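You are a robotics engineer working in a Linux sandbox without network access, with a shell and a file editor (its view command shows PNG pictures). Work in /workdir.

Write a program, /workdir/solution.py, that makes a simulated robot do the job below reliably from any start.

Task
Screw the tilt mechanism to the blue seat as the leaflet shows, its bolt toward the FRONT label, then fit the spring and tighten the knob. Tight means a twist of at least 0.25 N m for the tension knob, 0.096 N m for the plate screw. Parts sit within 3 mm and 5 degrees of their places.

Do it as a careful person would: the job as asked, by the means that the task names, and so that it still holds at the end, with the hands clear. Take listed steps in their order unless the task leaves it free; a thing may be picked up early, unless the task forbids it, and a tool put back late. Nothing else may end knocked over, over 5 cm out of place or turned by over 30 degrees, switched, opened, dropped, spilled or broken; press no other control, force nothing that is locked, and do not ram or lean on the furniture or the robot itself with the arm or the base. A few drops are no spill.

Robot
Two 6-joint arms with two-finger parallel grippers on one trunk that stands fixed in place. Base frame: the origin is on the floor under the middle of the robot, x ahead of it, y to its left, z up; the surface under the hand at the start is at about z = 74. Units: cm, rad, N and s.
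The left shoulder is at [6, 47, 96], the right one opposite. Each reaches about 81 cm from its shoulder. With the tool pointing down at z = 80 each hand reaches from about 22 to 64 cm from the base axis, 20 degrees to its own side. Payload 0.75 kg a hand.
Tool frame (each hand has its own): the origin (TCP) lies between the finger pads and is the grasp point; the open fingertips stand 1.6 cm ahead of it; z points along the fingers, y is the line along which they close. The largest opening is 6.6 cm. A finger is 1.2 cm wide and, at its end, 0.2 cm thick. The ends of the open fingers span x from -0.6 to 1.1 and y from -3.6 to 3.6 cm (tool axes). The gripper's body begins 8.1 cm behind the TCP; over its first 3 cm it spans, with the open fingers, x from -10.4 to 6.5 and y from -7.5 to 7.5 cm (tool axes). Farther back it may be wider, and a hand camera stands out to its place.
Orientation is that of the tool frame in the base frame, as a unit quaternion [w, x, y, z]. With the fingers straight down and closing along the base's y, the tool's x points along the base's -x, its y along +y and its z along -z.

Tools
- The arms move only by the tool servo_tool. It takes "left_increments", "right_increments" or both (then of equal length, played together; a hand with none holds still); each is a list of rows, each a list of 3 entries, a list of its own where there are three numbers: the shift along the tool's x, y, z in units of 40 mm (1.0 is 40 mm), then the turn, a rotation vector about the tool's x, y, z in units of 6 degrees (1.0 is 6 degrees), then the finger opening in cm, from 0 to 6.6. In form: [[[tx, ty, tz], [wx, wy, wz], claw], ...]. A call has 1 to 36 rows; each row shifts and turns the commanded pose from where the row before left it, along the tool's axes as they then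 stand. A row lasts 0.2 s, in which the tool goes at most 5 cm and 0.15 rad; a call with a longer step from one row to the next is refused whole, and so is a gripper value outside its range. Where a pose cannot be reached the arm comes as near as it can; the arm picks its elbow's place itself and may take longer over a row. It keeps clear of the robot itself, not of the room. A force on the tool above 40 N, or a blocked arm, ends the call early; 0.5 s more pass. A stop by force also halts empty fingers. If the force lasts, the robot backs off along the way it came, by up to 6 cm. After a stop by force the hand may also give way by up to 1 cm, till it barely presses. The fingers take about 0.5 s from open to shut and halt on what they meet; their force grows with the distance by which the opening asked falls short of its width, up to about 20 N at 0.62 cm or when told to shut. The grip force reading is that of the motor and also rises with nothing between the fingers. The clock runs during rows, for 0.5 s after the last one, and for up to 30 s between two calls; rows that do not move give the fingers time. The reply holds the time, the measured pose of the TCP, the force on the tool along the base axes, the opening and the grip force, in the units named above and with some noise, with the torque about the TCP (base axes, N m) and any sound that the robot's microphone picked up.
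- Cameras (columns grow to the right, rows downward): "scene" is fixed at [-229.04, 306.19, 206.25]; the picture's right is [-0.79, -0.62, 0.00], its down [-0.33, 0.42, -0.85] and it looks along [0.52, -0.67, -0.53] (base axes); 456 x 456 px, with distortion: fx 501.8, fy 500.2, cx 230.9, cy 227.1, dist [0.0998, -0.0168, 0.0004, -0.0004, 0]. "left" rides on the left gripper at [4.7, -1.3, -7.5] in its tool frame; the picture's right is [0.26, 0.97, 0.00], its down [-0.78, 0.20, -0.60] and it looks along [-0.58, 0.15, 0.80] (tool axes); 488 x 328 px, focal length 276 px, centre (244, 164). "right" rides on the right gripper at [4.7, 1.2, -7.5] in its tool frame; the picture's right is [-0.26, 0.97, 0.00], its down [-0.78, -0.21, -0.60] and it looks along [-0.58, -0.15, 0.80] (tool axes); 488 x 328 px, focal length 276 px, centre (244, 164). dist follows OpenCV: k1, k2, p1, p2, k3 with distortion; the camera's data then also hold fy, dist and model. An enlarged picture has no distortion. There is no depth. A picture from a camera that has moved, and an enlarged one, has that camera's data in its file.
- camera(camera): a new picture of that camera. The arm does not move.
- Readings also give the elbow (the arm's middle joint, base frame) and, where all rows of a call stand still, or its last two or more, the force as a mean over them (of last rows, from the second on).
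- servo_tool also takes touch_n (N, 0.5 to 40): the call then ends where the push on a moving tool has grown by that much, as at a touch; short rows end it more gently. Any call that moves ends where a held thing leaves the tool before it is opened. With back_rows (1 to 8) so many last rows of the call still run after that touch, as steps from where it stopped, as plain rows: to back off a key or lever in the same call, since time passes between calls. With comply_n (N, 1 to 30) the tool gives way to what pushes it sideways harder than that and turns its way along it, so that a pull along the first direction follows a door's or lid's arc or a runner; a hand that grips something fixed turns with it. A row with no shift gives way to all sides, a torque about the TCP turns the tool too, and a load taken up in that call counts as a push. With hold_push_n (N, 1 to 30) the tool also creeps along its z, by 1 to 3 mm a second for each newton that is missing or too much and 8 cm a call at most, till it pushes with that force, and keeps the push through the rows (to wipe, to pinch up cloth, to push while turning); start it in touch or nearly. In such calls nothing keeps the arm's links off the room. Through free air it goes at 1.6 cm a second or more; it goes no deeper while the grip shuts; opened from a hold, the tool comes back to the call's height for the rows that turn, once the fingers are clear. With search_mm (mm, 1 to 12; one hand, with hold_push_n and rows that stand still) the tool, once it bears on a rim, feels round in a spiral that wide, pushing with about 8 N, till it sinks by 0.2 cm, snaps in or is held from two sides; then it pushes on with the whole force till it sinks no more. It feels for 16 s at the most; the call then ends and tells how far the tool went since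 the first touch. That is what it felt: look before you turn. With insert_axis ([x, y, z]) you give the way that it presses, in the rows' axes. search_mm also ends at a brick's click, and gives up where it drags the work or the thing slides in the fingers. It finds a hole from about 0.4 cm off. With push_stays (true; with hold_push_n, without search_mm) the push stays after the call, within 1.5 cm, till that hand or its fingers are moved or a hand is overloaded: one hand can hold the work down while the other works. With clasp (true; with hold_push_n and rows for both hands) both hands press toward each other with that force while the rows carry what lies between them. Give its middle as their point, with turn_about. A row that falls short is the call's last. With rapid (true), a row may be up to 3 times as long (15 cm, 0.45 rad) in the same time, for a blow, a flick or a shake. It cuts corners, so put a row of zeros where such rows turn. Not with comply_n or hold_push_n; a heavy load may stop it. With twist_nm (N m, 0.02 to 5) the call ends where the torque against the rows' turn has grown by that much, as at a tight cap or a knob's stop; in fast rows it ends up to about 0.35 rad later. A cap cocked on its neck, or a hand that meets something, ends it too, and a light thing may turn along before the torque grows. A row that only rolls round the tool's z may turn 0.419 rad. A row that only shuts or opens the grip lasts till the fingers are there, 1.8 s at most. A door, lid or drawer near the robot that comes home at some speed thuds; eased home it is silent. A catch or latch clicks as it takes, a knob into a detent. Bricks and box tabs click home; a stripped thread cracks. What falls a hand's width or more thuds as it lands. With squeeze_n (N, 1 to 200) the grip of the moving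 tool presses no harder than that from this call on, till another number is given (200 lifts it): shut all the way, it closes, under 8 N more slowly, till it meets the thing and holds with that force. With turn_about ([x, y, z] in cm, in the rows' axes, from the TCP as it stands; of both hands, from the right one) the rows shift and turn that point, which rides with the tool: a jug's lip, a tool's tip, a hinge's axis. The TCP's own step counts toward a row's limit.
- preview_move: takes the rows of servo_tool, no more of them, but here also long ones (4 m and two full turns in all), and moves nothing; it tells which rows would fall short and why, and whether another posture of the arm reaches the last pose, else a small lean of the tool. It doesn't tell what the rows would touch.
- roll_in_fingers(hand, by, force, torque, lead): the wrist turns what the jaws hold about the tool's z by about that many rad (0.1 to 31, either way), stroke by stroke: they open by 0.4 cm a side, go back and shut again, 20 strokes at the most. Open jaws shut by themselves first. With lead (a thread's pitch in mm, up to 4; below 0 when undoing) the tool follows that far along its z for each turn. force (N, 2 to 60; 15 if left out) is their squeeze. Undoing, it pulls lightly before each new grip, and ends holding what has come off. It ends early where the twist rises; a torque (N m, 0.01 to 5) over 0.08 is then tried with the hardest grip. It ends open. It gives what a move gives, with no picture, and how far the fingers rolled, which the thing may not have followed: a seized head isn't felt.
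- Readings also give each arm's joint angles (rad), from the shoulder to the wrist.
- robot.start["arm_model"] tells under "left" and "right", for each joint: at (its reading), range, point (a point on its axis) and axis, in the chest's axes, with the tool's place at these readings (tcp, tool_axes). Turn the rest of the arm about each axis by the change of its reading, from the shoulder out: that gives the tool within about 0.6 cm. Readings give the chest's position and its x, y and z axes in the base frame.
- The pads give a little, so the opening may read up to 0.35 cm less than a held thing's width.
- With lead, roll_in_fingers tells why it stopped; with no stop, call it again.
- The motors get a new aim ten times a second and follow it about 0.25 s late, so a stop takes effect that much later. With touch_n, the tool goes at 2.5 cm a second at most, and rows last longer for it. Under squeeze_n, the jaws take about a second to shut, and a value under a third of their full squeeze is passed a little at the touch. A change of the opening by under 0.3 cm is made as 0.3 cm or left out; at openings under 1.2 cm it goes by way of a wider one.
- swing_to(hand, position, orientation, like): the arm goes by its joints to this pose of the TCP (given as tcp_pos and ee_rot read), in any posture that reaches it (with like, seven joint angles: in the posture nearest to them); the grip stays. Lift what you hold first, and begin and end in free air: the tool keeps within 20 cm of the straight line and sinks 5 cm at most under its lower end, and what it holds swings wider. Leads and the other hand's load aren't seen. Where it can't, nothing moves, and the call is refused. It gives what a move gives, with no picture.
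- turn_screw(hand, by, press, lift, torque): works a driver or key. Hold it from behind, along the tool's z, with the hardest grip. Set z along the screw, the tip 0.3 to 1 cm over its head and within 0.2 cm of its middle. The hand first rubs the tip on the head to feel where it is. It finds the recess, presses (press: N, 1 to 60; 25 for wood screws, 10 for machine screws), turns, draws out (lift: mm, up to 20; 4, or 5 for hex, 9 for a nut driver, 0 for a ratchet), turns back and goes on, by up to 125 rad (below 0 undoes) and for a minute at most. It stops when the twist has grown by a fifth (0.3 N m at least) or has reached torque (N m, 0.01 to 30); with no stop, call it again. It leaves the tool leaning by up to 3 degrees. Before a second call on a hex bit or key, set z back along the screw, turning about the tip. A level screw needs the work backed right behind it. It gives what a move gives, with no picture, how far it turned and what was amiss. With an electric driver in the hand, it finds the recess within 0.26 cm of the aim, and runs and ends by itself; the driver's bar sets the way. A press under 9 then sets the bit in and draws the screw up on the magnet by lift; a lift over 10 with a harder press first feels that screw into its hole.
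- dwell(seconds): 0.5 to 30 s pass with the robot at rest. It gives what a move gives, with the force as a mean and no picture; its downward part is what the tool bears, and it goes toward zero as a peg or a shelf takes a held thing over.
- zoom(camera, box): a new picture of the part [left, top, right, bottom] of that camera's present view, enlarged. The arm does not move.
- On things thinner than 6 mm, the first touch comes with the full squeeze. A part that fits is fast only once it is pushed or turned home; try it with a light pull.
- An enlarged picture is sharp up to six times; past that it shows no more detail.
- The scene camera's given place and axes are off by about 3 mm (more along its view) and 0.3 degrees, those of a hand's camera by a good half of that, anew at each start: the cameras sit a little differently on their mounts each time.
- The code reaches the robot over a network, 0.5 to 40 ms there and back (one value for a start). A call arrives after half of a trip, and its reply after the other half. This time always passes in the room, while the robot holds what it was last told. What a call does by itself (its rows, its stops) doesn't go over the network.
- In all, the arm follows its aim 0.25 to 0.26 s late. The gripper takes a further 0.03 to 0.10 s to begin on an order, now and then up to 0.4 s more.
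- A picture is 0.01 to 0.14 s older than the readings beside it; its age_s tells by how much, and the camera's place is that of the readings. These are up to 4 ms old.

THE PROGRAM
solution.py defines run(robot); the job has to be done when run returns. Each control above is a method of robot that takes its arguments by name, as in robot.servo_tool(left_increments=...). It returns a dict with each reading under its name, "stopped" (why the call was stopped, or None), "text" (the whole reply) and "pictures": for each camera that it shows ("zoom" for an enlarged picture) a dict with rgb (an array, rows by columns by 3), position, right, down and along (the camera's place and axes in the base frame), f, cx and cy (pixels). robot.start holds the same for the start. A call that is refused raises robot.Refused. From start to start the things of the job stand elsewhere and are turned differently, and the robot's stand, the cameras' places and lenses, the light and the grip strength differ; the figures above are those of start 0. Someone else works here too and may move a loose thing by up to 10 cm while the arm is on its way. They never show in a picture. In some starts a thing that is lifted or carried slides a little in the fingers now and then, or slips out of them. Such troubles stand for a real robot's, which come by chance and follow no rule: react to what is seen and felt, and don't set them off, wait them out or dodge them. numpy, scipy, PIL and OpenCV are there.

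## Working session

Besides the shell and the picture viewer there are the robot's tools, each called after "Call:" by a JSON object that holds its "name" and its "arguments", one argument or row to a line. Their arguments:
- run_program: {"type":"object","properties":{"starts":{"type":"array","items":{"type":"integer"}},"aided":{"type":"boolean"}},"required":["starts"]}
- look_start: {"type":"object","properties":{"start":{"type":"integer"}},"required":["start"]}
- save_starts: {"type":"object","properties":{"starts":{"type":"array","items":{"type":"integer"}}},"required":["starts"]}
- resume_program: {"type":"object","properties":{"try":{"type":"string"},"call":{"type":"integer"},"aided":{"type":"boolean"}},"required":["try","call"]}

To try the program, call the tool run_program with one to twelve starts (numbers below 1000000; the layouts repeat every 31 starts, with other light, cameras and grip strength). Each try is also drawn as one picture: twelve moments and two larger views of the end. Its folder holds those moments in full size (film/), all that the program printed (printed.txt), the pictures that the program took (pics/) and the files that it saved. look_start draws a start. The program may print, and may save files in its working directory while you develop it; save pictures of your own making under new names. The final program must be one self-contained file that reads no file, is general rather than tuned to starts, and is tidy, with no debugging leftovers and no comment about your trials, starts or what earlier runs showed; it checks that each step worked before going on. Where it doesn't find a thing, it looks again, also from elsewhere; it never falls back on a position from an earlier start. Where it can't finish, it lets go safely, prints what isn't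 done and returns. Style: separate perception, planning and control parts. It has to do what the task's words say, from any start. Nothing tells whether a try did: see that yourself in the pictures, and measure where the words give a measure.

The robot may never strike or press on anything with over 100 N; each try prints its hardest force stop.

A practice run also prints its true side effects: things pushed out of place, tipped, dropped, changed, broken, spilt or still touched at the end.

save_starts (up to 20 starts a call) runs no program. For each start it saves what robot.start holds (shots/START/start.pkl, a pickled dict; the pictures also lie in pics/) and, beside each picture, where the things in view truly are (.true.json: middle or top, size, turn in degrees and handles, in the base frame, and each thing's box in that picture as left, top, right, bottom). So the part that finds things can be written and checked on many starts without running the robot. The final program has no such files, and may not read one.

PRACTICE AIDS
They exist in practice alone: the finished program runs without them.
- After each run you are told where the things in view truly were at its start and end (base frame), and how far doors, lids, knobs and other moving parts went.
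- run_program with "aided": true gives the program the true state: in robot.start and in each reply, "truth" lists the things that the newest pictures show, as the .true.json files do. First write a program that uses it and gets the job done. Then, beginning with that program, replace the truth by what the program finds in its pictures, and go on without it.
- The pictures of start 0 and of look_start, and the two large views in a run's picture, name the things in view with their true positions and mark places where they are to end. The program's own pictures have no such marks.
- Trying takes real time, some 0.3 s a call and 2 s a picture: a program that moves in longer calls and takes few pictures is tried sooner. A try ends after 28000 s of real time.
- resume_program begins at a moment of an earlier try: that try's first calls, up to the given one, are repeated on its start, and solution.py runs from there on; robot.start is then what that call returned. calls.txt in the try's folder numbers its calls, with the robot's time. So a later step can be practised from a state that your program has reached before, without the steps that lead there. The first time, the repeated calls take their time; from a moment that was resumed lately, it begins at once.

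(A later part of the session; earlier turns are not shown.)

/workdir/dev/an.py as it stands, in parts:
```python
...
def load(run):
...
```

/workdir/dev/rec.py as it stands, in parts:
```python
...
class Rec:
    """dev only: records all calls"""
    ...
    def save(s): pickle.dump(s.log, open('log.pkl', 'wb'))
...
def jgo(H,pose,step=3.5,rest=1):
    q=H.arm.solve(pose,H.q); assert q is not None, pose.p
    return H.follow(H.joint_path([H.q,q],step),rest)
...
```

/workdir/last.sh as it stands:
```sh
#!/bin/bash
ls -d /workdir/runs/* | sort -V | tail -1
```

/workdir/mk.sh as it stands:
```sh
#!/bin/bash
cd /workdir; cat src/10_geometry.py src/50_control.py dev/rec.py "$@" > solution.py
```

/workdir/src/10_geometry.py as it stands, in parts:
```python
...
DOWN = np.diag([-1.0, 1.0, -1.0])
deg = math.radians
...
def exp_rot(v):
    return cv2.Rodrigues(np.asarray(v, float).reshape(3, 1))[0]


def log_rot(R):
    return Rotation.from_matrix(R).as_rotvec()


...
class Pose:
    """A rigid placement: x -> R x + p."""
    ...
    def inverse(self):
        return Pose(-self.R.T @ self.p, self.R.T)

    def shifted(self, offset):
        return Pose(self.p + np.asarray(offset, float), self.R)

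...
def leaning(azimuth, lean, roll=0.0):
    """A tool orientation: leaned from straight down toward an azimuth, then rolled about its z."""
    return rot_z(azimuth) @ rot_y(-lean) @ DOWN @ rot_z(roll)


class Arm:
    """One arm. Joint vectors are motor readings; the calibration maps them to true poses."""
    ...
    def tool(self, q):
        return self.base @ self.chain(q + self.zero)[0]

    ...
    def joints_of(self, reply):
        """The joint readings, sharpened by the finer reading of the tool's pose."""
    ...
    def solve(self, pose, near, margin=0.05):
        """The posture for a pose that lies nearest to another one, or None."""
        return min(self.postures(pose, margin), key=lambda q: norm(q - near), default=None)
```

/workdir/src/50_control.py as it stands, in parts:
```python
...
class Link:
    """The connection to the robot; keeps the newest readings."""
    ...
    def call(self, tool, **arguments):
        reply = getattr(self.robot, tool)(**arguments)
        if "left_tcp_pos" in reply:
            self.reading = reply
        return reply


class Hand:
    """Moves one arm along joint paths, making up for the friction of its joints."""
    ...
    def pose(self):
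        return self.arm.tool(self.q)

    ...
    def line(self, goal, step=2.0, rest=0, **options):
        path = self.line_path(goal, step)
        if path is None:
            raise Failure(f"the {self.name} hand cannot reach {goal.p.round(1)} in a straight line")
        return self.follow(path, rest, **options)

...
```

```bash
cd /workdir; cat > t4.py <<'E'
import sys
exec(open('src/10_geometry.py').read()); exec(open('dev/rec.py').read())
L=pickle.load(open(sys.argv[1]+'/log.pkl','rb')); st=L[0][2]; h=sys.argv[2]; a,b=int(sys.argv[3]),int(sys.argv[4])
A=Arm(h,st); q=A.joints_of(st); C=A.tool(q); qc=q
for i,(n,kw,o) in enumerate(L):
    if n=='servo_tool' and h+'_increments' in kw:
        for r in kw[h+'_increments']: C=C@Pose(np.array(r[0])*4,exp_rot(np.array(r[1])*deg(6)))
        q1=A.joints_of(o); qc1=A.solve(C,q1,0)
        if a<=i<=b: print(i,'dc',((qc1-qc)*1000).round(1),'dq',((q1-q)*1000).round(1),'u',((qc1-q1)*1000).round(0))
        q,qc=q1,qc1
E
python3 t4.py runs/009_start4 right 70 135
```

```text
70 dc [  2.1  69.8  31.9  46.  -13.3 -85.2] dq [  4.   65.9  25.7  49.5 -13.1 -90.6] u [-5.  7.  5. -5.  0.  7.]
71 dc [  1.9  51.4  28.6  43.   -4.4 -90.7] dq [ -0.2  55.5  25.6  40.1  -0.4 -91. ] u [-3.  3.  8. -2. -4.  7.]
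72 dc [ 641.7  429.1 -497.6  837.2 -655.  -300.3] dq [ 639.1  429.3 -477.4  848.5 -662.7 -310.7] u [ -0.   3. -13. -14.   4.  17.]
73 dc [ -0.    0.  -18.  -27.6   0.2  33.9] dq [  0.6   0.1 -23.1 -39.1  -3.2  43.7] u [-1.  3. -7. -2.  7.  7.]
74 dc [0.  0.  0.  0.  0.  0.9] dq [ 0.1  0.  -2.1  0.  -0.3  0.2] u [-1.  3. -5. -2.  8.  8.]
75 dc [ 0.   0.   0.  -7.1 -1.7  6.1] dq [-0.   0.4 -0.9  0.4 -0.1  0.2] u [ -1.   3.  -4. -10.   6.  14.]
76 dc [ 0.   0.   0.  -9.1 -2.4  7.9] dq [  0.3   0.2  -0.7 -10.4  -5.6  11.9] u [-1.  2. -4. -8.  9. 10.]
77 dc [ 0.  -0.  -0.  -3.2  8.1 -0.2] dq [-0.1 -0.5  0.2 -9.3  4.3  6.8] u [-1.  3. -4. -2. 13.  3.]
78 dc [ 0.   0.   0.   0.   0.  -9.5] dq [-0.  -0.1 -0.4 -4.6 -0.2 -3.8] u [-1.  3. -4.  2. 13. -3.]
79 dc [0.  0.  0.  7.  0.  0.2] dq [-0.   0.4 -1.  -0.3  0.1 -0.4] u [-1.  3. -3. 10. 13. -2.]
80 dc [-0.  -0.   0.   3.8 -8.7  6.1] dq [ 0.1  0.1 -0.3  9.8 -5.   1.8] u [-1.  3. -2.  4. 10.  2.]
81 dc [ 0.   0.   0.  -7.  -0.  -0.2] dq [ 2.1  0.2 -0.4  4.  -4.  -3.1] u [-3.  2. -2. -7. 14.  5.]
82 dc [ 0.   0.   0.  -2.4  8.  -5.6] dq [  0.1  -0.   -0.8   7.4   9.2 -15.5] u [ -3.   2.  -1. -17.  12.  15.]
83 dc [ -0.4 -36.1  26.2  10.6   2.4  -2.3] dq [ -0.3 -15.7  13.7  -4.1   1.5   8.8] u [ -3. -18.  11.  -3.  13.   4.]
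84 dc [ -0.    0.1  10.5  18.2   6.9 -22.5] dq [ -0.3  -3.9  13.6  14.3   5.7 -19.7] u [ -3. -14.   8.   1.  15.   1.]
85 dc [  0.3  31.6  -0.2  14.6   6.2 -13.7] dq [ -0.1   9.9   5.2  24.7  13.7 -27.4] u [-3.  8.  3. -9.  7. 14.]
86 dc [-12.    0.1  -0.  -11.8  12.5  15.2] dq [-13.5   2.3   0.1 -29.5  10.1  31.7] u [-1.  5.  3.  9.  9. -2.]
87 dc [ -0.1  -0.1 -17.9 -11.6  -0.1  14.6] dq [ -1.4  -0.8  -5.7 -11.5   0.5  11.6] u [ 0.  6. -9.  9.  9.  1.]
88 dc [-0.  -0.  -3.1 -7.2 -0.   9.9] dq [ 0.2  0.1 -5.4 -0.5 -0.3  3.7] u [-0.  6. -7.  2.  9.  7.]
89 dc [  0.   -0.    0.  -15.9   0.   10.8] dq [-0.1  0.6 -0.4  7.6  0.2 -5.5] u [ -0.   5.  -7. -21.   9.  23.]
90 dc [ -0.   -0.    0.  -22.3   0.2  15.3] dq [  0.6   0.   -0.3 -43.3  -0.1  33.8] u [-1.  5. -6. -0.  9.  5.]
91 dc [  0.    0.    0.   21.1  -7.7 -15.8] dq [ -0.9   1.9  -0.8  17.4   1.6 -13.1] u [ 0.  3. -6.  3. -0.  2.]
92 dc [ -0.   -0.   -3.3 -13.2  -6.8  13.6] dq [  0.6   0.4  -2.9  -3.3 -12.3   7.1] u [-0.  3. -6. -7.  5.  9.]
93 dc [  0.   -0.    0.  -25.8   0.1  32.7] dq [  1.6  -0.3  -0.4 -19.2  -3.5  22.6] u [ -2.   3.  -6. -13.   9.  19.]
94 dc [  0.   -0.    0.  -11.9   8.9  11.9] dq [-0.4  0.9 -0.8 -3.3  3.9  5.7] u [ -1.   3.  -5. -22.  14.  25.]
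95 dc [ -0.    0.   -0.  -11.8   0.1   8.9] dq [  0.4   0.1  -0.9 -30.5   3.1  25.7] u [-2.  2. -4. -3. 11.  8.]
96 dc [ -0.    0.    0.   14.9  -8.9 -14. ] dq [-0.1 -0.5  0.2  9.1 -7.4 -8.1] u [-2.  3. -4.  3.  9.  2.]
97 dc [-0.  -0.   0.   2.3  9.  -3. ] dq [ 0.1 -0.1 -0.   4.1  0.5 -1.9] u [-2.  3. -4.  1. 18.  1.]
98 dc [ 0.   0.   0.   0.   1.8 -1.6] dq [ 0.1  0.4 -0.8  3.4  7.3 -8.4] u [-2.  3. -3. -2. 12.  8.]
99 dc [  0.    0.    0.  -10.5 -11.1  10.7] dq [-0.2 -0.  -0.1 -8.9 -0.7 11.8] u [-2.  3. -3. -4.  2.  7.]
100 dc [ 0.  -0.   0.  -0.  -3.7 -6.2] dq [ -0.1   0.4  -0.8 -10.3  -5.   -0. ] u [-2.  2. -2.  6.  3.  1.]
101 dc [ 0.   0.   0.  13.8 -0.   0.2] dq [-3.4  0.4 -0.  20.5  0.8 -8.6] u [ 2.  2. -2. -1.  3. 10.]
102 dc [  7.   -0.1  -0.  -15.2   0.   10.1] dq [ 6.2 -0.6 -0.2 -6.5 -2.4 10.5] u [ 3.  2. -2. -9.  5.  9.]
103 dc [  0.4  35.2  28.4  87.8  42.1 -94.7] dq [  0.5  33.1  15.4  57.   39.7 -73.2] u [  2.   5.  11.  22.   7. -12.]
104 dc [  0.4  37.6  15.9  69.4  38.9 -78.2] dq [  0.1  38.   14.8  89.2  35.2 -93.4] u [ 3.  4. 12.  2. 11.  3.]
105 dc [-224.5  244.4 -499.8 -618.5   14.4  551.2] dq [-219.9  243.6 -482.6 -622.7   19.6  554.8] u [-2.  5. -5.  6.  6. -1.]
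106 dc [-0.  -0.  -7.   0.1 -9.2 -0. ] dq [ -0.1   0.2 -10.3 -14.   -6.8  19.2] u [ -2.   5.  -2.  20.   3. -20.]
107 dc [  0.   -0.    0.   12.4   0.1 -10.9] dq [ -0.3   0.8  -1.3   8.4  -3.9 -11.6] u [ -1.   4.  -1.  24.   7. -19.]
108 dc [  0.   -0.    0.  -10.3  11.    8.7] dq [ 0.1  0.2 -0.4  2.3  8.8  0.2] u [ -2.   4.  -0.  11.  10. -11.]
109 dc [-0.   0.   0.  -6.2 -8.9  4.1] dq [ 0.1  0.4 -0.2  0.  -0.1 -0. ] u [-2.  3. -0.  5.  1. -6.]
110 dc [-0.  -0.  -0.  -6.  -2.8  3.9] dq [ -1.1   0.   -0.1 -12.3   0.2   2.1] u [-1.  3.  0. 11. -2. -5.]
111 dc [ 0.  -0.   0.   8.3  0.   3.1] dq [ 0.1  1.9 -0.8  3.2  0.1  3.9] u [-1.  1.  1. 17. -2. -6.]
112 dc [ -0.   -0.   -2.4 -12.3  -0.1   5.2] dq [-0.   0.2  0.2  5.  -5.1  0.1] u [-1.  1. -2. -1.  3. -0.]
113 dc [-0.  -0.  -3.4 -9.3 -0.  11.2] dq [ 0.1  0.  -0.4 -0.1 -2.  -0.5] u [ -1.   1.  -5. -10.   5.  11.]
114 dc [-0.   0.  -2.6 -9.7 10.6  7.5] dq [ -0.4  -0.2  -0.2 -14.1   1.6  12. ] u [-0.  1. -7. -5. 14.  7.]
115 dc [-0.  -0.  -2.9  0.1  3.5 -0. ] dq [ -0.1   0.7  -5.  -12.5   9.7  13.8] u [-0.  1. -5.  7.  8. -7.]
116 dc [  0.    2.9  -0.   26.6   0.1 -25.4] dq [  0.1   0.6  -2.   25.5   2.7 -29.8] u [-0.  3. -3.  8.  5. -3.]
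117 dc [  0.    3.2   0.  -10.2  -9.   11.5] dq [ 0.1  2.9  0.  -0.1 -3.6  5. ] u [-0.  3. -3. -2. -0.  4.]
118 dc [-0.   0.   0.  -5.9  0.   4.3] dq [  0.2   2.   -5.5 -28.1  -3.   26.7] u [ -1.   1.   3.  20.   3. -19.]
119 dc [ 0.   0.   0.  13.9  0.1 -8.5] dq [ -0.1   0.4  -0.1  29.4  -0.2 -27.4] u [-1.  1.  3.  5.  3.  0.]
120 dc [  0.    0.    0.  -22.2   0.   22. ] dq [  0.1  -0.2  -0.1 -30.9  -3.6  38. ] u [ -1.   1.   3.  13.   7. -16.]
121 dc [  0.    0.    0.   13.8  10.6 -17.8] dq [ -0.3   0.6  -0.4  11.6  10.4 -17.4] u [ -0.   1.   3.  16.   7. -16.]
122 dc [ 0.   0.  -0.  -7.7 -9.7 -0.3] dq [ 0.   0.2 -0.5 -0.5 -0.5 -9.4] u [-0.  0.  4.  8. -2. -7.]
123 dc [ 0.  -0.  -0.  -2.7 -3.2 13.5] dq [ 0.2 -0.3 -0.1 -1.3 -4.3  9.4] u [-1.  1.  4.  7. -1. -3.]
124 dc [-0.  -0.  -2.9 -2.3 -7.5 -0.1] dq [-0.  -0.1  0.1 -7.  -9.2  3.1] u [-0.  1.  1. 12.  0. -6.]
125 dc [  0.   -0.    0.   20.1   0.1 -14.1] dq [-0.   0.  -0.3  7.7  0.1 -1.3] u [ -0.   1.   1.  24.   0. -19.]
126 dc [-0.   0.  -0.   6.8  0.1 -8.8] dq [  0.1   0.1  -0.1  31.6  -0.5 -29.5] u [-1.  1.  1. -1.  1.  2.]
127 dc [  0.    0.    0.  -25.8   0.   19.8] dq [  0.    0.7  -0.7 -32.7  -3.2  29.2] u [-1.  0.  2.  6.  4. -7.]
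128 dc [-0.  -0.  -2.7 -3.1  9.9  0.1] dq [ 0.2  0.3 -0.7 -0.7  0.4 -5.1] u [-1. -0. -0.  4. 14. -2.]
129 dc [-2.9  0.  -0.   9.4  9.3  0.3] dq [-0.4  0.3 -0.3  3.3 15.2  2.1] u [-3. -1.  0. 10.  8. -4.]
130 dc [-4.2  0.  -0.   0.   0.  -6.5] dq [-6.1 -0.3 -0.3 -2.2  4.   1.6] u [ -1.  -0.   0.  12.   4. -12.]
131 dc [-0.   0.   0.  -7.9 -0.  -2.5] dq [  0.2  -0.1   0.   -0.8  -1.5 -10.6] u [-2. -0.  0.  5.  5. -4.]
132 dc [-0.  -0.   0.  -0.7 -0.  12.1] dq [-0.5  0.5 -1.2 -7.4  2.9 15.4] u [-1. -1.  2. 12.  2. -7.]
133 dc [  0.    0.9  -0.   10.5   0.1 -10. ] dq [-0.2  0.1 -0.5  0.   0.1  0. ] u [ -1.   0.   2.  22.   2. -18.]
134 dc [  1.1  25.6  26.3  68.8  10.2 -79.8] dq [  1.2  24.7  13.9  81.9  -0.5 -89. ] u [-1.  1. 14.  9. 13. -8.]
135 dc [  1.1  27.   14.2  64.9  12.6 -75.7] dq [ -0.7  23.7  17.   60.9  14.1 -73.2] u [  1.   4.  12.  13.  12. -11.]
```

```bash
cd /workdir; cat > dev/e7.py <<'E'
def run(robot):
    rb=Rec(robot); link=Link(rb); L,R=Hand(link,'left'),Hand(link,'right')
    try:
        jgo(L,Pose([30,30,108],DOWN))
        R.line(R.pose.shifted([-6,0,3]))
        jgo(R,Pose([38,-10,102],leaning(deg(60),deg(70)))); q0=R.q; P0=R.pose; print(q0)
        for name,row in (('rz',[[0,0,0],[0,0,0.02]]),('rx',[[0,0,0],[0.02,0,0]]),('ty',[[0,0.01,0],[0,0,0]])):
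            for i in range(22):
                o=link.call('servo_tool',right_increments=[row+[6.6],[[0,0,0],[0,0,0],6.6]])
                d=P0.inverse()@R.pose
                print(name,i,((R.q-q0)*1000).round(0),(d.p*10).round(1),(log_rot(d.R)*1000).round(0),o['right_ee_rot'])
    finally:
        rb.save()
E
./mk.sh dev/e7.py
```

```text
(no output)
```

Call:
{"name": "run_program", "arguments": {
  "starts": [4],
  "aided": true
}}

```text
start 4: the program ran to its end; ended at 69 s after 69 calls; force stops 0; side effects: none; picture: runs/010_start4/film.png
truly, at the start (base frame, cm): blue typist seat middle [45.4, 1.0, 76.9], turned -89.0 degrees; tilt mechanism middle [43.5, 37.0, 78.9], turned -83.0 degrees; tension spring middle [40.5, -26.6, 76.0], turned -73.0 degrees; tension knob middle [39.0, -35.8, 76.4], turned -82.0 degrees; electric cross screwdriver middle [50.1, -34.8, 89.9], turned -127.0 degrees; way bar (green end pushed in: it drives in; red: o middle [49.7, -34.5, 84.8], slid to 0.5 (shut -0.5, open 0.5); cross screwdriver middle [55.2, -28.2, 84.1], turned -127.0 degrees; screw block middle [26.7, -27.7, 75.0], turned -78.0 degrees; tool block middle [52.7, -31.5, 77.5], turned -127.0 degrees
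truly, at the end (base frame, cm): blue typist seat middle [45.4, 1.0, 76.9], turned -89.0 degrees; tilt mechanism middle [43.5, 37.0, 78.9], turned -83.0 degrees; tension spring middle [40.5, -26.6, 76.0], turned -73.0 degrees; tension knob middle [39.0, -35.8, 76.4], turned -82.0 degrees; cross screwdriver middle [55.2, -28.2, 84.1], turned -127.0 degrees; electric cross screwdriver middle [50.1, -34.8, 89.9], turned -127.0 degrees; screw block middle [26.7, -27.7, 75.0], turned -78.0 degrees; tool block middle [52.7, -31.5, 77.5], turned -127.0 degrees
truly, parts that move: way bar (green end pushed in: it drives in; red: o slides from -5 (shut) to 5 (open) mm: 5 at the start, 5 to 5 on the way, 5 at the end
] [33. 13. 48.] [0.487, -0.389, 0.73, 0.282]
rx 19 [ 30.   3.   7. 148.  49. -82.] [5.1 1.1 2.4] [41. 15. 48.] [0.488, -0.387, 0.732, 0.278]
rx 20 [ 31.   2.   8. 145.  48. -81.] [5.2 1.5 2.3] [40. 16. 47.] [0.487, -0.388, 0.731, 0.279]
rx 21 [ 31.   2.   8. 145.  48. -81.] [5.2 1.4 2.3] [40. 16. 47.] [0.487, -0.388, 0.731, 0.279]
ty 0 [ 31.   2.   8. 145.  48. -81.] [5.3 1.5 2.3] [40. 16. 47.] [0.487, -0.388, 0.731, 0.279]
ty 1 [ 31.   2.   8. 144.  48. -79.] [5.3 1.5 2.3] [40. 16. 48.] [0.487, -0.388, 0.731, 0.279]
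ty 2 [ 31.   2.   9. 144.  48. -79.] [5.4 1.6 2.1] [40. 16. 48.] [0.487, -0.388, 0.731, 0.279]
ty 3 [ 31.   2.   9. 144.  48. -79.] [5.5 1.6 2.2] [39. 16. 48.] [0.487, -0.388, 0.731, 0.279]
ty 4 [ 32.   2.   9. 149.  49. -81.] [5.2 1.9 2.2] [40. 15. 50.] [0.487, -0.387, 0.732, 0.279]
ty 5 [ 35.   2.   9. 154.  50. -84.] [5.  2.7 2.4] [40. 15. 51.] [0.487, -0.387, 0.732, 0.279]
ty 6 [ 35.   2.   9. 154.  50. -84.] [5.  2.7 2.4] [40. 15. 51.] [0.487, -0.387, 0.732, 0.279]
ty 7 [ 35.   2.   9. 154.  50. -84.] [5.  2.7 2.4] [40. 15. 51.] [0.487, -0.387, 0.732, 0.279]
ty 8 [ 38.   2.   9. 164.  51. -91.] [4.9 3.6 2.7] [40. 15. 52.] [0.487, -0.386, 0.731, 0.28]
ty 9 [ 38.   2.   9. 166.  52. -93.] [5.  3.6 2.6] [40. 15. 52.] [0.487, -0.386, 0.732, 0.279]
ty 10 [ 38.   1.  10. 166.  52. -93.] [5.  3.6 2.4] [41. 15. 51.] [0.487, -0.386, 0.732, 0.279]
ty 11 [  39.    1.   11.  180.   52. -108.] [4.9 3.4 2.3] [43. 13. 50.] [0.489, -0.386, 0.732, 0.278]
ty 12 [  42.    1.   11.  191.   57. -119.] [5.6 3.8 2.5] [46. 16. 48.] [0.488, -0.386, 0.732, 0.276]
ty 13 [  46.    0.   12.  199.   59. -124.] [5.4 5.2 2.7] [45. 16. 49.] [0.488, -0.386, 0.732, 0.277]
ty 14 [  46.   -0.   12.  199.   58. -124.] [5.5 5.3 2.6] [45. 16. 49.] [0.488, -0.386, 0.732, 0.277]
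ty 15 [  49.   -0.   12.  206.   61. -129.] [5.4 6.2 2.8] [45. 16. 49.] [0.488, -0.386, 0.732, 0.277]
ty 16 [  52.    1.   12.  212.   61. -136.] [5.5 7.  3.2] [45. 16. 48.] [0.488, -0.387, 0.732, 0.277]
ty 17 [  52.    0.   12.  212.   62. -136.] [5.6 7.  3.1] [45. 17. 48.] [0.488, -0.387, 0.732, 0.277]
ty 18 [  53.    0.   12.  217.   63. -140.] [5.5 7.  3.1] [46. 17. 48.] [0.488, -0.386, 0.732, 0.276]
ty 19 [  53.    0.   13.  217.   63. -140.] [5.7 7.  3.1] [46. 17. 48.] [0.488, -0.386, 0.732, 0.276]
ty 20 [  57.   -1.   13.  225.   63. -147.] [5.4 8.5 3.1] [44. 16. 47.] [0.488, -0.387, 0.732, 0.277]
ty 21 [  57.   -1.   14.  229.   63. -149.] [5.4 8.8 3. ] [45. 16. 49.] [0.488, -0.386, 0.732, 0.277]
```

```bash
cd /workdir; R=$(./last.sh); head -36 $R/printed.txt
```

```text
[ 0.741  0.014  2.181 -0.884 -0.375  0.735]
rz 0 [0. 0. 0. 0. 0. 0.] [0.3 0.  0.1] [0. 1. 0.] [0.492, -0.412, 0.713, 0.284]
rz 1 [ 0.  0.  1.  1. -0. -0.] [0.5 0.2 0.1] [-0.  1.  1.] [0.491, -0.413, 0.712, 0.285]
rz 2 [ 1.  0.  2. -7. -0. 12.] [1.3 0.8 0. ] [-3.  4.  5.] [0.489, -0.412, 0.714, 0.286]
rz 3 [ 1.  1.  2. -7. -0. 12.] [1.4 0.8 0. ] [-3.  4.  6.] [0.489, -0.411, 0.714, 0.286]
rz 4 [ 1.  1.  2. -7. -0. 12.] [1.5 0.8 0.1] [-3.  4.  6.] [0.489, -0.411, 0.714, 0.286]
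rz 5 [ 1.  1.  2. -8.  0. 14.] [1.7 0.9 0.1] [-3.  5.  7.] [0.488, -0.412, 0.714, 0.286]
rz 6 [ 1.  1.  2. -8. -0. 13.] [1.9 0.9 0.2] [-3.  5.  7.] [0.488, -0.412, 0.714, 0.286]
rz 7 [  0.   3.   2. -12.  -2.  24.] [2.6 1.1 0.5] [-5.  6. 14.] [0.486, -0.41, 0.716, 0.288]
rz 8 [ 1.  3.  2. -9. -0. 23.] [2.4 0.9 0.5] [-3.  6. 16.] [0.487, -0.408, 0.717, 0.288]
rz 9 [ 1.  3.  2. -7. -0. 22.] [2.6 0.9 0.5] [-3.  6. 16.] [0.486, -0.409, 0.717, 0.289]
rz 10 [ 1.  3.  2. -4.  1. 22.] [2.7 0.5 0.6] [-1.  7. 20.] [0.486, -0.407, 0.718, 0.288]
rz 11 [ 2.  3.  2. -5.  3. 26.] [3.  1.  0.7] [-2.  8. 22.] [0.485, -0.406, 0.718, 0.289]
rz 12 [ 2.  3.  2. -3. -0. 26.] [2.5 1.4 0.7] [-3.  6. 24.] [0.485, -0.406, 0.718, 0.291]
rz 13 [ 2.  3.  3. -3. -0. 26.] [2.6 1.3 0.7] [-3.  6. 24.] [0.485, -0.406, 0.718, 0.291]
rz 14 [ 2.  3.  3. -2.  0. 26.] [2.7 1.2 0.7] [-3.  6. 25.] [0.485, -0.405, 0.719, 0.29]
rz 15 [ 2.  4.  3. -2.  1. 35.] [3.3 1.1 0.9] [-2.  8. 34.] [0.483, -0.402, 0.721, 0.292]
rz 16 [ 2.  4.  3. -7.  3. 40.] [3.6 1.3 0.9] [-3. 10. 34.] [0.483, -0.402, 0.721, 0.292]
rz 17 [ 2.  4.  2. -7.  3. 40.] [3.6 1.2 0.9] [-3. 10. 34.] [0.483, -0.402, 0.721, 0.292]
rz 18 [ 2.  4.  3. -7.  1. 43.] [3.6 1.3 0.9] [-4.  9. 38.] [0.482, -0.401, 0.722, 0.293]
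rz 19 [ 2.  4.  3. -5.  0. 42.] [3.3 1.4 0.9] [-4.  8. 38.] [0.483, -0.4, 0.721, 0.293]
rz 20 [ 2.  4.  3. -5. -0. 42.] [3.4 1.5 0.8] [-4.  8. 38.] [0.483, -0.401, 0.721, 0.294]
rz 21 [ 3.  4.  4. 26. -0. 24.] [2.  0.3 0.8] [ 3.  1. 49.] [0.485, -0.394, 0.723, 0.295]
rx 0 [ 3.  4.  4. 26. -0. 24.] [2.1 0.3 0.8] [ 3.  1. 49.] [0.485, -0.394, 0.723, 0.295]
rx 1 [ 3.  4.  4. 26. -0. 24.] [2.3 0.3 0.8] [ 3.  1. 49.] [0.485, -0.394, 0.723, 0.295]
rx 2 [ 3.  4.  4. 23. -0. 26.] [2.6 0.6 0.9] [ 2.  2. 48.] [0.484, -0.395, 0.723, 0.295]
rx 3 [ 3.  4.  5. 23.  0. 26.] [2.7 0.7 0.9] [ 2.  3. 48.] [0.484, -0.395, 0.723, 0.295]
rx 4 [ 8.  4.  5. 43. 10. 14.] [3.3 0.4 1.2] [10.  5. 54.] [0.484, -0.392, 0.726, 0.293]
rx 5 [ 8.  4.  6. 43. 10. 14.] [3.5 0.5 1. ] [10.  6. 54.] [0.484, -0.392, 0.726, 0.293]
rx 6 [ 8.  3.  6. 44. 12. 14.] [3.7 0.4 1. ] [11.  7. 55.] [0.483, -0.391, 0.727, 0.292]
rx 7 [ 8.  3.  6. 43. 12. 14.] [3.7 0.5 1. ] [11.  7. 54.] [0.483, -0.392, 0.726, 0.292]
rx 8 [10.  4.  6. 54. 22.  0.] [ 5.  -0.5  1.2] [19. 13. 49.] [0.484, -0.392, 0.728, 0.287]
rx 9 [11.  4.  6. 59. 22. -2.] [ 4.8 -0.5  1.2] [19. 12. 52.] [0.484, -0.391, 0.728, 0.288]
rx 10 [ 13.   3.   6.  68.  26. -12.] [ 5.1 -0.3  1.4] [22. 14. 49.] [0.484, -0.391, 0.729, 0.285]
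rx 11 [ 15.   3.   6.  72.  28. -16.] [ 4.8 -0.1  1.5] [23. 13. 49.] [0.485, -0.391, 0.728, 0.285]
rx 12 [ 15.   3.   6.  72.  28. -16.] [4.8 0.  1.4] [23. 13. 49.] [0.485, -0.391, 0.728, 0.285]
```

```bash
cd /workdir; cat > dev/e7.py <<'E'
def run(robot):
    rb=Rec(robot); link=Link(rb); L,R=Hand(link,'left'),Hand(link,'right')
    try:
        jgo(L,Pose([30,30,108],DOWN))
        R.line(R.pose.shifted([-6,0,3]))
        jgo(R,Pose([38,-10,102],leaning(deg(50),deg(20)))); q0=R.q; P0=R.pose; print(q0)
        Z=[[0,0,0],[0,0,0],6.6]
        def show(name):
            d=P0.inverse()@R.pose
            print(name,((R.q-q0)*1000).round(0),(d.p*10).round(1),(log_rot(d.R)*1000).round(0),link.reading['t'])
        for i in range(6):
            link.call('servo_tool',right_increments=[[[0.2,0.2,0.2],[0,0,0],6.6]]*2+[[[-0.2,-0.2,-0.2],[0,0,0],6.6]]*2+[Z]*2); show('rep')
        for i in range(6):
            link.call('servo_tool',right_increments=[Z]*2); show('zero')
        for name,row in (('ty',[[0,0.0075,0],[0,0,0]]),('tx',[[0.0075,0,0],[0,0,0]]),('rz',[[0,0,0],[0,0,0.015]])):
            for i in range(20):
                o=link.call('servo_tool',right_increments=[row+[6.6],Z]); show(name)
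    finally:
        rb.save()
E
./mk.sh dev/e7.py
```

```text
(no output)
```

Call:
{"name": "run_program", "arguments": {
  "starts": [4],
  "aided": true
}}

```text
start 4: the program ran to its end; ended at 78 s after 75 calls; force stops 0; side effects: none; picture: runs/011_start4/film.png
truly, at the start (base frame, cm): blue typist seat middle [45.4, 1.0, 76.9], turned -89.0 degrees; tilt mechanism middle [43.5, 37.0, 78.9], turned -83.0 degrees; tension spring middle [40.5, -26.6, 76.0], turned -73.0 degrees; tension knob middle [39.0, -35.8, 76.4], turned -82.0 degrees; electric cross screwdriver middle [50.1, -34.8, 89.9], turned -127.0 degrees; way bar (green end pushed in: it drives in; red: o middle [49.7, -34.5, 84.8], slid to 0.5 (shut -0.5, open 0.5); cross screwdriver middle [55.2, -28.2, 84.1], turned -127.0 degrees; screw block middle [26.7, -27.7, 75.0], turned -78.0 degrees; tool block middle [52.7, -31.5, 77.5], turned -127.0 degrees
truly, at the end (base frame, cm): blue typist seat middle [45.4, 1.0, 76.9], turned -89.0 degrees; tilt mechanism middle [43.5, 37.0, 78.9], turned -83.0 degrees; tension spring middle [40.5, -26.6, 76.0], turned -73.0 degrees; tension knob middle [39.0, -35.8, 76.4], turned -82.0 degrees; cross screwdriver middle [55.2, -28.2, 84.1], turned -127.0 degrees; electric cross screwdriver middle [50.1, -34.8, 89.9], turned -127.0 degrees; screw block middle [26.7, -27.7, 75.0], turned -78.0 degrees; tool block middle [52.7, -31.5, 77.5], turned -127.0 degrees
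truly, parts that move: way bar (green end pushed in: it drives in; red: o slides from -5 (shut) to 5 (open) mm: 5 at the start, 5 to 5 on the way, 5 at the end
[ 14.   6. -11.  -4.   3.  13.] [-2.5  6.  -0.1] [-1. -2. -2.] 43.9
tx [ 14.   6. -11.  -4.   3.  13.] [-2.5  6.1 -0.1] [-1. -2. -2.] 44.8
tx [ 14.   6. -11.  -4.   3.  13.] [-2.3  6.1  0. ] [-1. -1. -2.] 45.7
tx [ 14.   6. -11.  -4.   4.  13.] [-2.1  6.1  0.1] [-1. -0. -2.] 46.6
tx [ 14.   6. -10.  -3.   4.  13.] [-1.9  6.4  0.3] [-2.  0. -2.] 47.6
tx [15.  6. -8. -4.  3. 14.] [-1.4  6.7  0.9] [-1.  2. -2.] 48.5
tx [15.  7. -8. -4.  3. 14.] [-1.3  6.7  1. ] [-1.  2. -2.] 49.4
tx [15.  5. -6. -4.  1. 14.] [-1.3  6.7  1. ] [-1.  0. -2.] 50.3
tx [15.  6. -6. -4.  1. 14.] [-1.1  6.7  1.1] [-1.  1. -2.] 51.2
tx [16.  6. -1. -4. -1. 14.] [0.2 6.9 2.7] [-2.  4. -3.] 52.1
tx [16.  5.  2. -4. -3. 14.] [0.5 7.  3. ] [-2.  4. -3.] 53.1
tx [16.  5.  2. -4. -3. 14.] [0.6 7.  3. ] [-2.  4. -3.] 54.0
tx [16.  5.  3. -4. -3. 14.] [0.7 7.  3. ] [-2.  4. -3.] 54.9
tx [16.  4.  3. -4. -3. 14.] [1.  7.1 2.9] [-2.  5. -3.] 55.8
tx [16.  4.  3. -4. -3. 14.] [1.  7.1 2.9] [-2.  5. -3.] 56.7
tx [16.  4.  3. -4. -3. 14.] [1.1 7.1 2.9] [-2.  5. -3.] 57.6
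tx [16.  4. 10. -4. -4. 14.] [2.7 7.1 4.3] [-2.  9. -3.] 58.6
tx [16.  3. 10. -4. -6. 14.] [2.7 7.1 4.3] [-2.  8. -3.] 59.5
rz [16.  3. 11. -4. -5. 14.] [3.1 7.2 4.6] [-2.  9. -3.] 60.4
rz [16.  3. 13. -4. -6. 14.] [3.4 7.3 5. ] [-2. 10. -3.] 61.3
rz [16.  3. 13. -4. -6. 14.] [3.5 7.2 5. ] [-1. 10. -4.] 62.2
rz [16.  2. 18. -4. -9. 14.] [4.3 7.1 5.8] [-2. 11. -3.] 63.1
rz [ 16.   2.  20.  -4. -13.  19.] [4.3 7.1 6.3] [-2.  9.  2.] 64.1
rz [ 16.   2.  20.  -5. -13.  23.] [4.3 7.  6.3] [-1.  9.  5.] 65.0
rz [ 16.   2.  20.  -5. -13.  23.] [4.3 7.  6.2] [-1.  9.  5.] 65.9
rz [ 16.   1.  21.  -5. -14.  23.] [4.2 6.9 6.1] [-1.  8.  6.] 66.8
rz [ 16.   1.  21.  -5. -14.  23.] [4.2 6.9 6. ] [-1.  8.  6.] 67.7
rz [ 16.   1.  20.  -4. -13.  28.] [4.3 7.3 5.7] [-2.  8. 11.] 68.7
rz [ 16.   0.  21.  -4. -13.  28.] [4.3 7.3 5.6] [-2.  8. 11.] 69.6
rz [ 16.   0.  21.  -3. -13.  28.] [4.3 7.3 5.6] [-2.  8. 11.] 70.5
rz [ 16.   0.  21.  -3. -13.  28.] [4.3 7.3 5.5] [-2.  8. 11.] 71.4
rz [ 16.  -0.  21.  -3. -13.  28.] [4.3 7.3 5.4] [-2.  8. 11.] 72.3
rz [ 16.  -1.  21.  -3. -13.  28.] [4.5 7.3 5.4] [-2.  8. 11.] 73.2
rz [ 16.  -1.  21.  -3. -13.  28.] [4.5 7.3 5.4] [-2.  8. 11.] 74.2
rz [ 16.  -1.  22.  -0. -13.  31.] [4.6 8.  5.1] [-5.  8. 15.] 75.1
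rz [ 16.  -1.  21.  -1. -13.  31.] [4.3 7.6 5. ] [-5.  7. 16.] 76.0
rz [ 16.  -1.  21.  -1. -13.  31.] [4.2 7.5 4.9] [-4.  7. 16.] 76.9
rz [15. -2. 19. -1. -5. 39.] [5.1 7.2 4.3] [-4. 12. 24.] 77.8
```

```bash
cd /workdir; R=$(./last.sh); head -48 $R/printed.txt
```

```text
[ 0.857  0.227  1.474  0.002  1.11  -0.016]
rep [ 4.  0. -3. -2.  1.  1.] [-0.7  1.3 -0.7] [ 1. -2. -3.] 8.7
rep [ 3.  1. -2. -2. -0. -0.] [-0.8  1.  -0.4] [ 1. -2. -4.] 10.4
rep [ 4.  3. -8. -2.  1.  1.] [-1.9  1.3 -0.5] [ 1. -3. -3.] 12.1
rep [ 0.  3. -5. -2. -2. -1.] [-1.7 -0.2  0.3] [ 2. -4. -2.] 13.9
rep [ 5.  4. -5. -2. -1.  2.] [-1.5  2.   0.5] [ 0. -2. -4.] 15.6
rep [ 7.  4. -6. -4.  1.  4.] [-1.4  2.6  0.4] [ 1. -1. -4.] 17.3
zero [ 7.  4. -6. -4.  1.  4.] [-1.5  2.6  0.3] [ 1. -1. -4.] 18.2
zero [ 7.  5. -8. -4.  1.  4.] [-1.8  2.6  0.4] [ 1. -1. -4.] 19.1
zero [ 7.  5. -8. -4.  1.  4.] [-1.9  2.5  0.2] [ 1. -2. -4.] 20.0
zero [ 6.  4. -8. -4.  2.  4.] [-1.7  2.4  0.1] [ 1. -1. -4.] 21.0
zero [ 6.  5. -9. -4.  3.  4.] [-1.8  2.4 -0.1] [ 1. -1. -4.] 21.9
zero [ 6.  5. -9. -3.  3.  3.] [-1.9  2.5 -0.1] [ 0. -1. -3.] 22.8
ty [  6.   5. -10.  -3.   3.   3.] [-2.   2.4 -0.2] [ 1. -1. -3.] 23.7
ty [  6.   5. -10.  -3.   3.   3.] [-2.   2.4 -0.2] [ 0. -1. -3.] 24.6
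ty [  6.   5. -10.  -3.   4.   3.] [-2.2  2.5 -0.2] [ 0. -2. -4.] 25.6
ty [  6.   5. -10.  -3.   3.   3.] [-2.2  2.4 -0.2] [ 0. -2. -3.] 26.5
ty [  6.   5. -11.  -3.   3.   3.] [-2.3  2.5 -0.3] [ 0. -2. -4.] 27.4
ty [  6.   5. -11.  -3.   3.   3.] [-2.3  2.5 -0.3] [ 0. -2. -4.] 28.3
ty [  6.   5. -11.  -3.   3.   3.] [-2.4  2.5 -0.5] [ 0. -2. -4.] 29.2
ty [  6.   5. -11.  -3.   3.   3.] [-2.4  2.6 -0.4] [ 0. -2. -4.] 30.1
ty [  6.   5. -11.  -3.   3.   4.] [-2.4  2.7 -0.4] [ 0. -2. -4.] 31.1
ty [  6.   5. -11.  -3.   3.   4.] [-2.4  2.7 -0.4] [ 0. -2. -4.] 32.0
ty [  8.   5. -11.  -2.   3.   6.] [-2.4  3.7 -0.3] [-1. -2. -3.] 32.9
ty [  8.   6. -11.  -2.   3.   6.] [-2.5  3.7 -0.3] [-1. -2. -3.] 33.8
ty [ 11.   5. -11.  -2.   3.   8.] [-2.5  4.8 -0.4] [-1. -3. -3.] 34.7
ty [ 11.   6. -12.  -2.   4.   8.] [-2.7  4.9 -0.3] [-2. -2. -3.] 35.6
ty [ 11.   6. -13.  -2.   4.   8.] [-2.8  4.8 -0.4] [-1. -2. -3.] 36.6
ty [ 11.   6. -13.  -2.   4.   8.] [-2.8  4.9 -0.4] [-2. -3. -3.] 37.5
ty [ 12.   6. -13.  -2.   4.   9.] [-2.8  5.2 -0.4] [-2. -2. -2.] 38.4
ty [ 12.   6. -13.  -3.   4.  11.] [-2.8  5.5 -0.4] [-1. -3. -2.] 39.3
ty [ 12.   6. -13.  -3.   4.  11.] [-2.8  5.5 -0.3] [-1. -3. -2.] 40.2
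ty [ 13.   6. -12.  -3.   4.  11.] [-2.7  5.5 -0.3] [-1. -2. -2.] 41.1
tx [ 13.   6. -12.  -4.   4.  10.] [-2.7  5.6 -0.2] [-1. -2. -3.] 42.1
tx [ 14.   6. -11.  -4.   3.  13.] [-2.5  6.  -0.1] [-1. -2. -2.] 43.0
tx [ 14.   6. -11.  -4.   3.  13.] [-2.5  6.  -0.1] [-1. -2. -2.] 43.9
tx [ 14.   6. -11.  -4.   3.  13.] [-2.5  6.1 -0.1] [-1. -2. -2.] 44.8
tx [ 14.   6. -11.  -4.   3.  13.] [-2.3  6.1  0. ] [-1. -1. -2.] 45.7
tx [ 14.   6. -11.  -4.   4.  13.] [-2.1  6.1  0.1] [-1. -0. -2.] 46.6
tx [ 14.   6. -10.  -3.   4.  13.] [-1.9  6.4  0.3] [-2.  0. -2.] 47.6
tx [15.  6. -8. -4.  3. 14.] [-1.4  6.7  0.9] [-1.  2. -2.] 48.5
tx [15.  7. -8. -4.  3. 14.] [-1.3  6.7  1. ] [-1.  2. -2.] 49.4
tx [15.  5. -6. -4.  1. 14.] [-1.3  6.7  1. ] [-1.  0. -2.] 50.3
tx [15.  6. -6. -4.  1. 14.] [-1.1  6.7  1.1] [-1.  1. -2.] 51.2
tx [16.  6. -1. -4. -1. 14.] [0.2 6.9 2.7] [-2.  4. -3.] 52.1
tx [16.  5.  2. -4. -3. 14.] [0.5 7.  3. ] [-2.  4. -3.] 53.1
tx [16.  5.  2. -4. -3. 14.] [0.6 7.  3. ] [-2.  4. -3.] 54.0
tx [16.  5.  3. -4. -3. 14.] [0.7 7.  3. ] [-2.  4. -3.] 54.9
```

```bash
cd /workdir && ls -la && ls runs && ls dev src && cat mk.sh && wc -l src/*.py dev/*.py
```

```text
total 3848
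drwxr-xr-x  8 agent agent    4096 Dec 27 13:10 .
drwxr-xr-x 22 root  root     4096 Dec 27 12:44 ..
drwxr-xr-x  2 agent agent    4096 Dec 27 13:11 dev
-rwxr-xr-x  1 agent agent      54 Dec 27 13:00 last.sh
-rw-r--r--  1 agent agent  672230 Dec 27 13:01 m1.png
-rw-r--r--  1 agent agent 3153299 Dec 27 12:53 m2.png
-rwxr-xr-x  1 agent agent      96 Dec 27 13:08 mk.sh
-rw-r--r--  1 agent agent     499 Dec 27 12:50 mm.py
-rw-r--r--  1 agent agent     400 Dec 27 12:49 mont.py
-rw-r--r--  1 agent agent   14440 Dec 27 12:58 o.txt
drwxr-xr-x  2 agent agent    4096 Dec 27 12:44 pics
drwxr-xr-x 12 agent agent    4096 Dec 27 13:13 runs
drwxr-xr-x 36 agent agent    4096 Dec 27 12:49 shots
-rw-r--r--  1 agent agent   17138 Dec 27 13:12 solution.py
drwxr-xr-x  2 agent agent    4096 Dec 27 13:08 src
drwxr-xr-x  3 agent agent    4096 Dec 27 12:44 start0
-rw-r--r--  1 agent agent     623 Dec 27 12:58 t1.py
-rw-r--r--  1 agent agent    2581 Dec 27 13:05 t2.py
-rw-r--r--  1 agent agent    1188 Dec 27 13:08 t3.py
-rw-r--r--  1 agent agent     610 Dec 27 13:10 t4.py
-rw-r--r--  1 agent agent     461 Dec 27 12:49 tab.py
-rw-r--r--  1 agent agent     810 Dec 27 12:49 tab2.py
002_start1
004_start0
005_start0
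006_start4
006_start8
007_start4
008_start4
009_start4
010_start4
011_start4
dev:
an.py
e1.py
e2.py
e3.py
e4.py
e5.py
e6.py
e7.py
kin.py
rec.py
xlib.py

src:
10_geometry.py
50_control.py
#!/bin/bash
cd /workdir; cat src/10_geometry.py src/50_control.py dev/rec.py "$@" > solution.py
  196 src/10_geometry.py
  142 src/50_control.py
   41 dev/an.py
   19 dev/e1.py
   27 dev/e2.py
   29 dev/e3.py
   25 dev/e4.py
   24 dev/e5.py
   23 dev/e6.py
   19 dev/e7.py
   45 dev/kin.py
   29 dev/rec.py
   54 dev/xlib.py
  673 total
```

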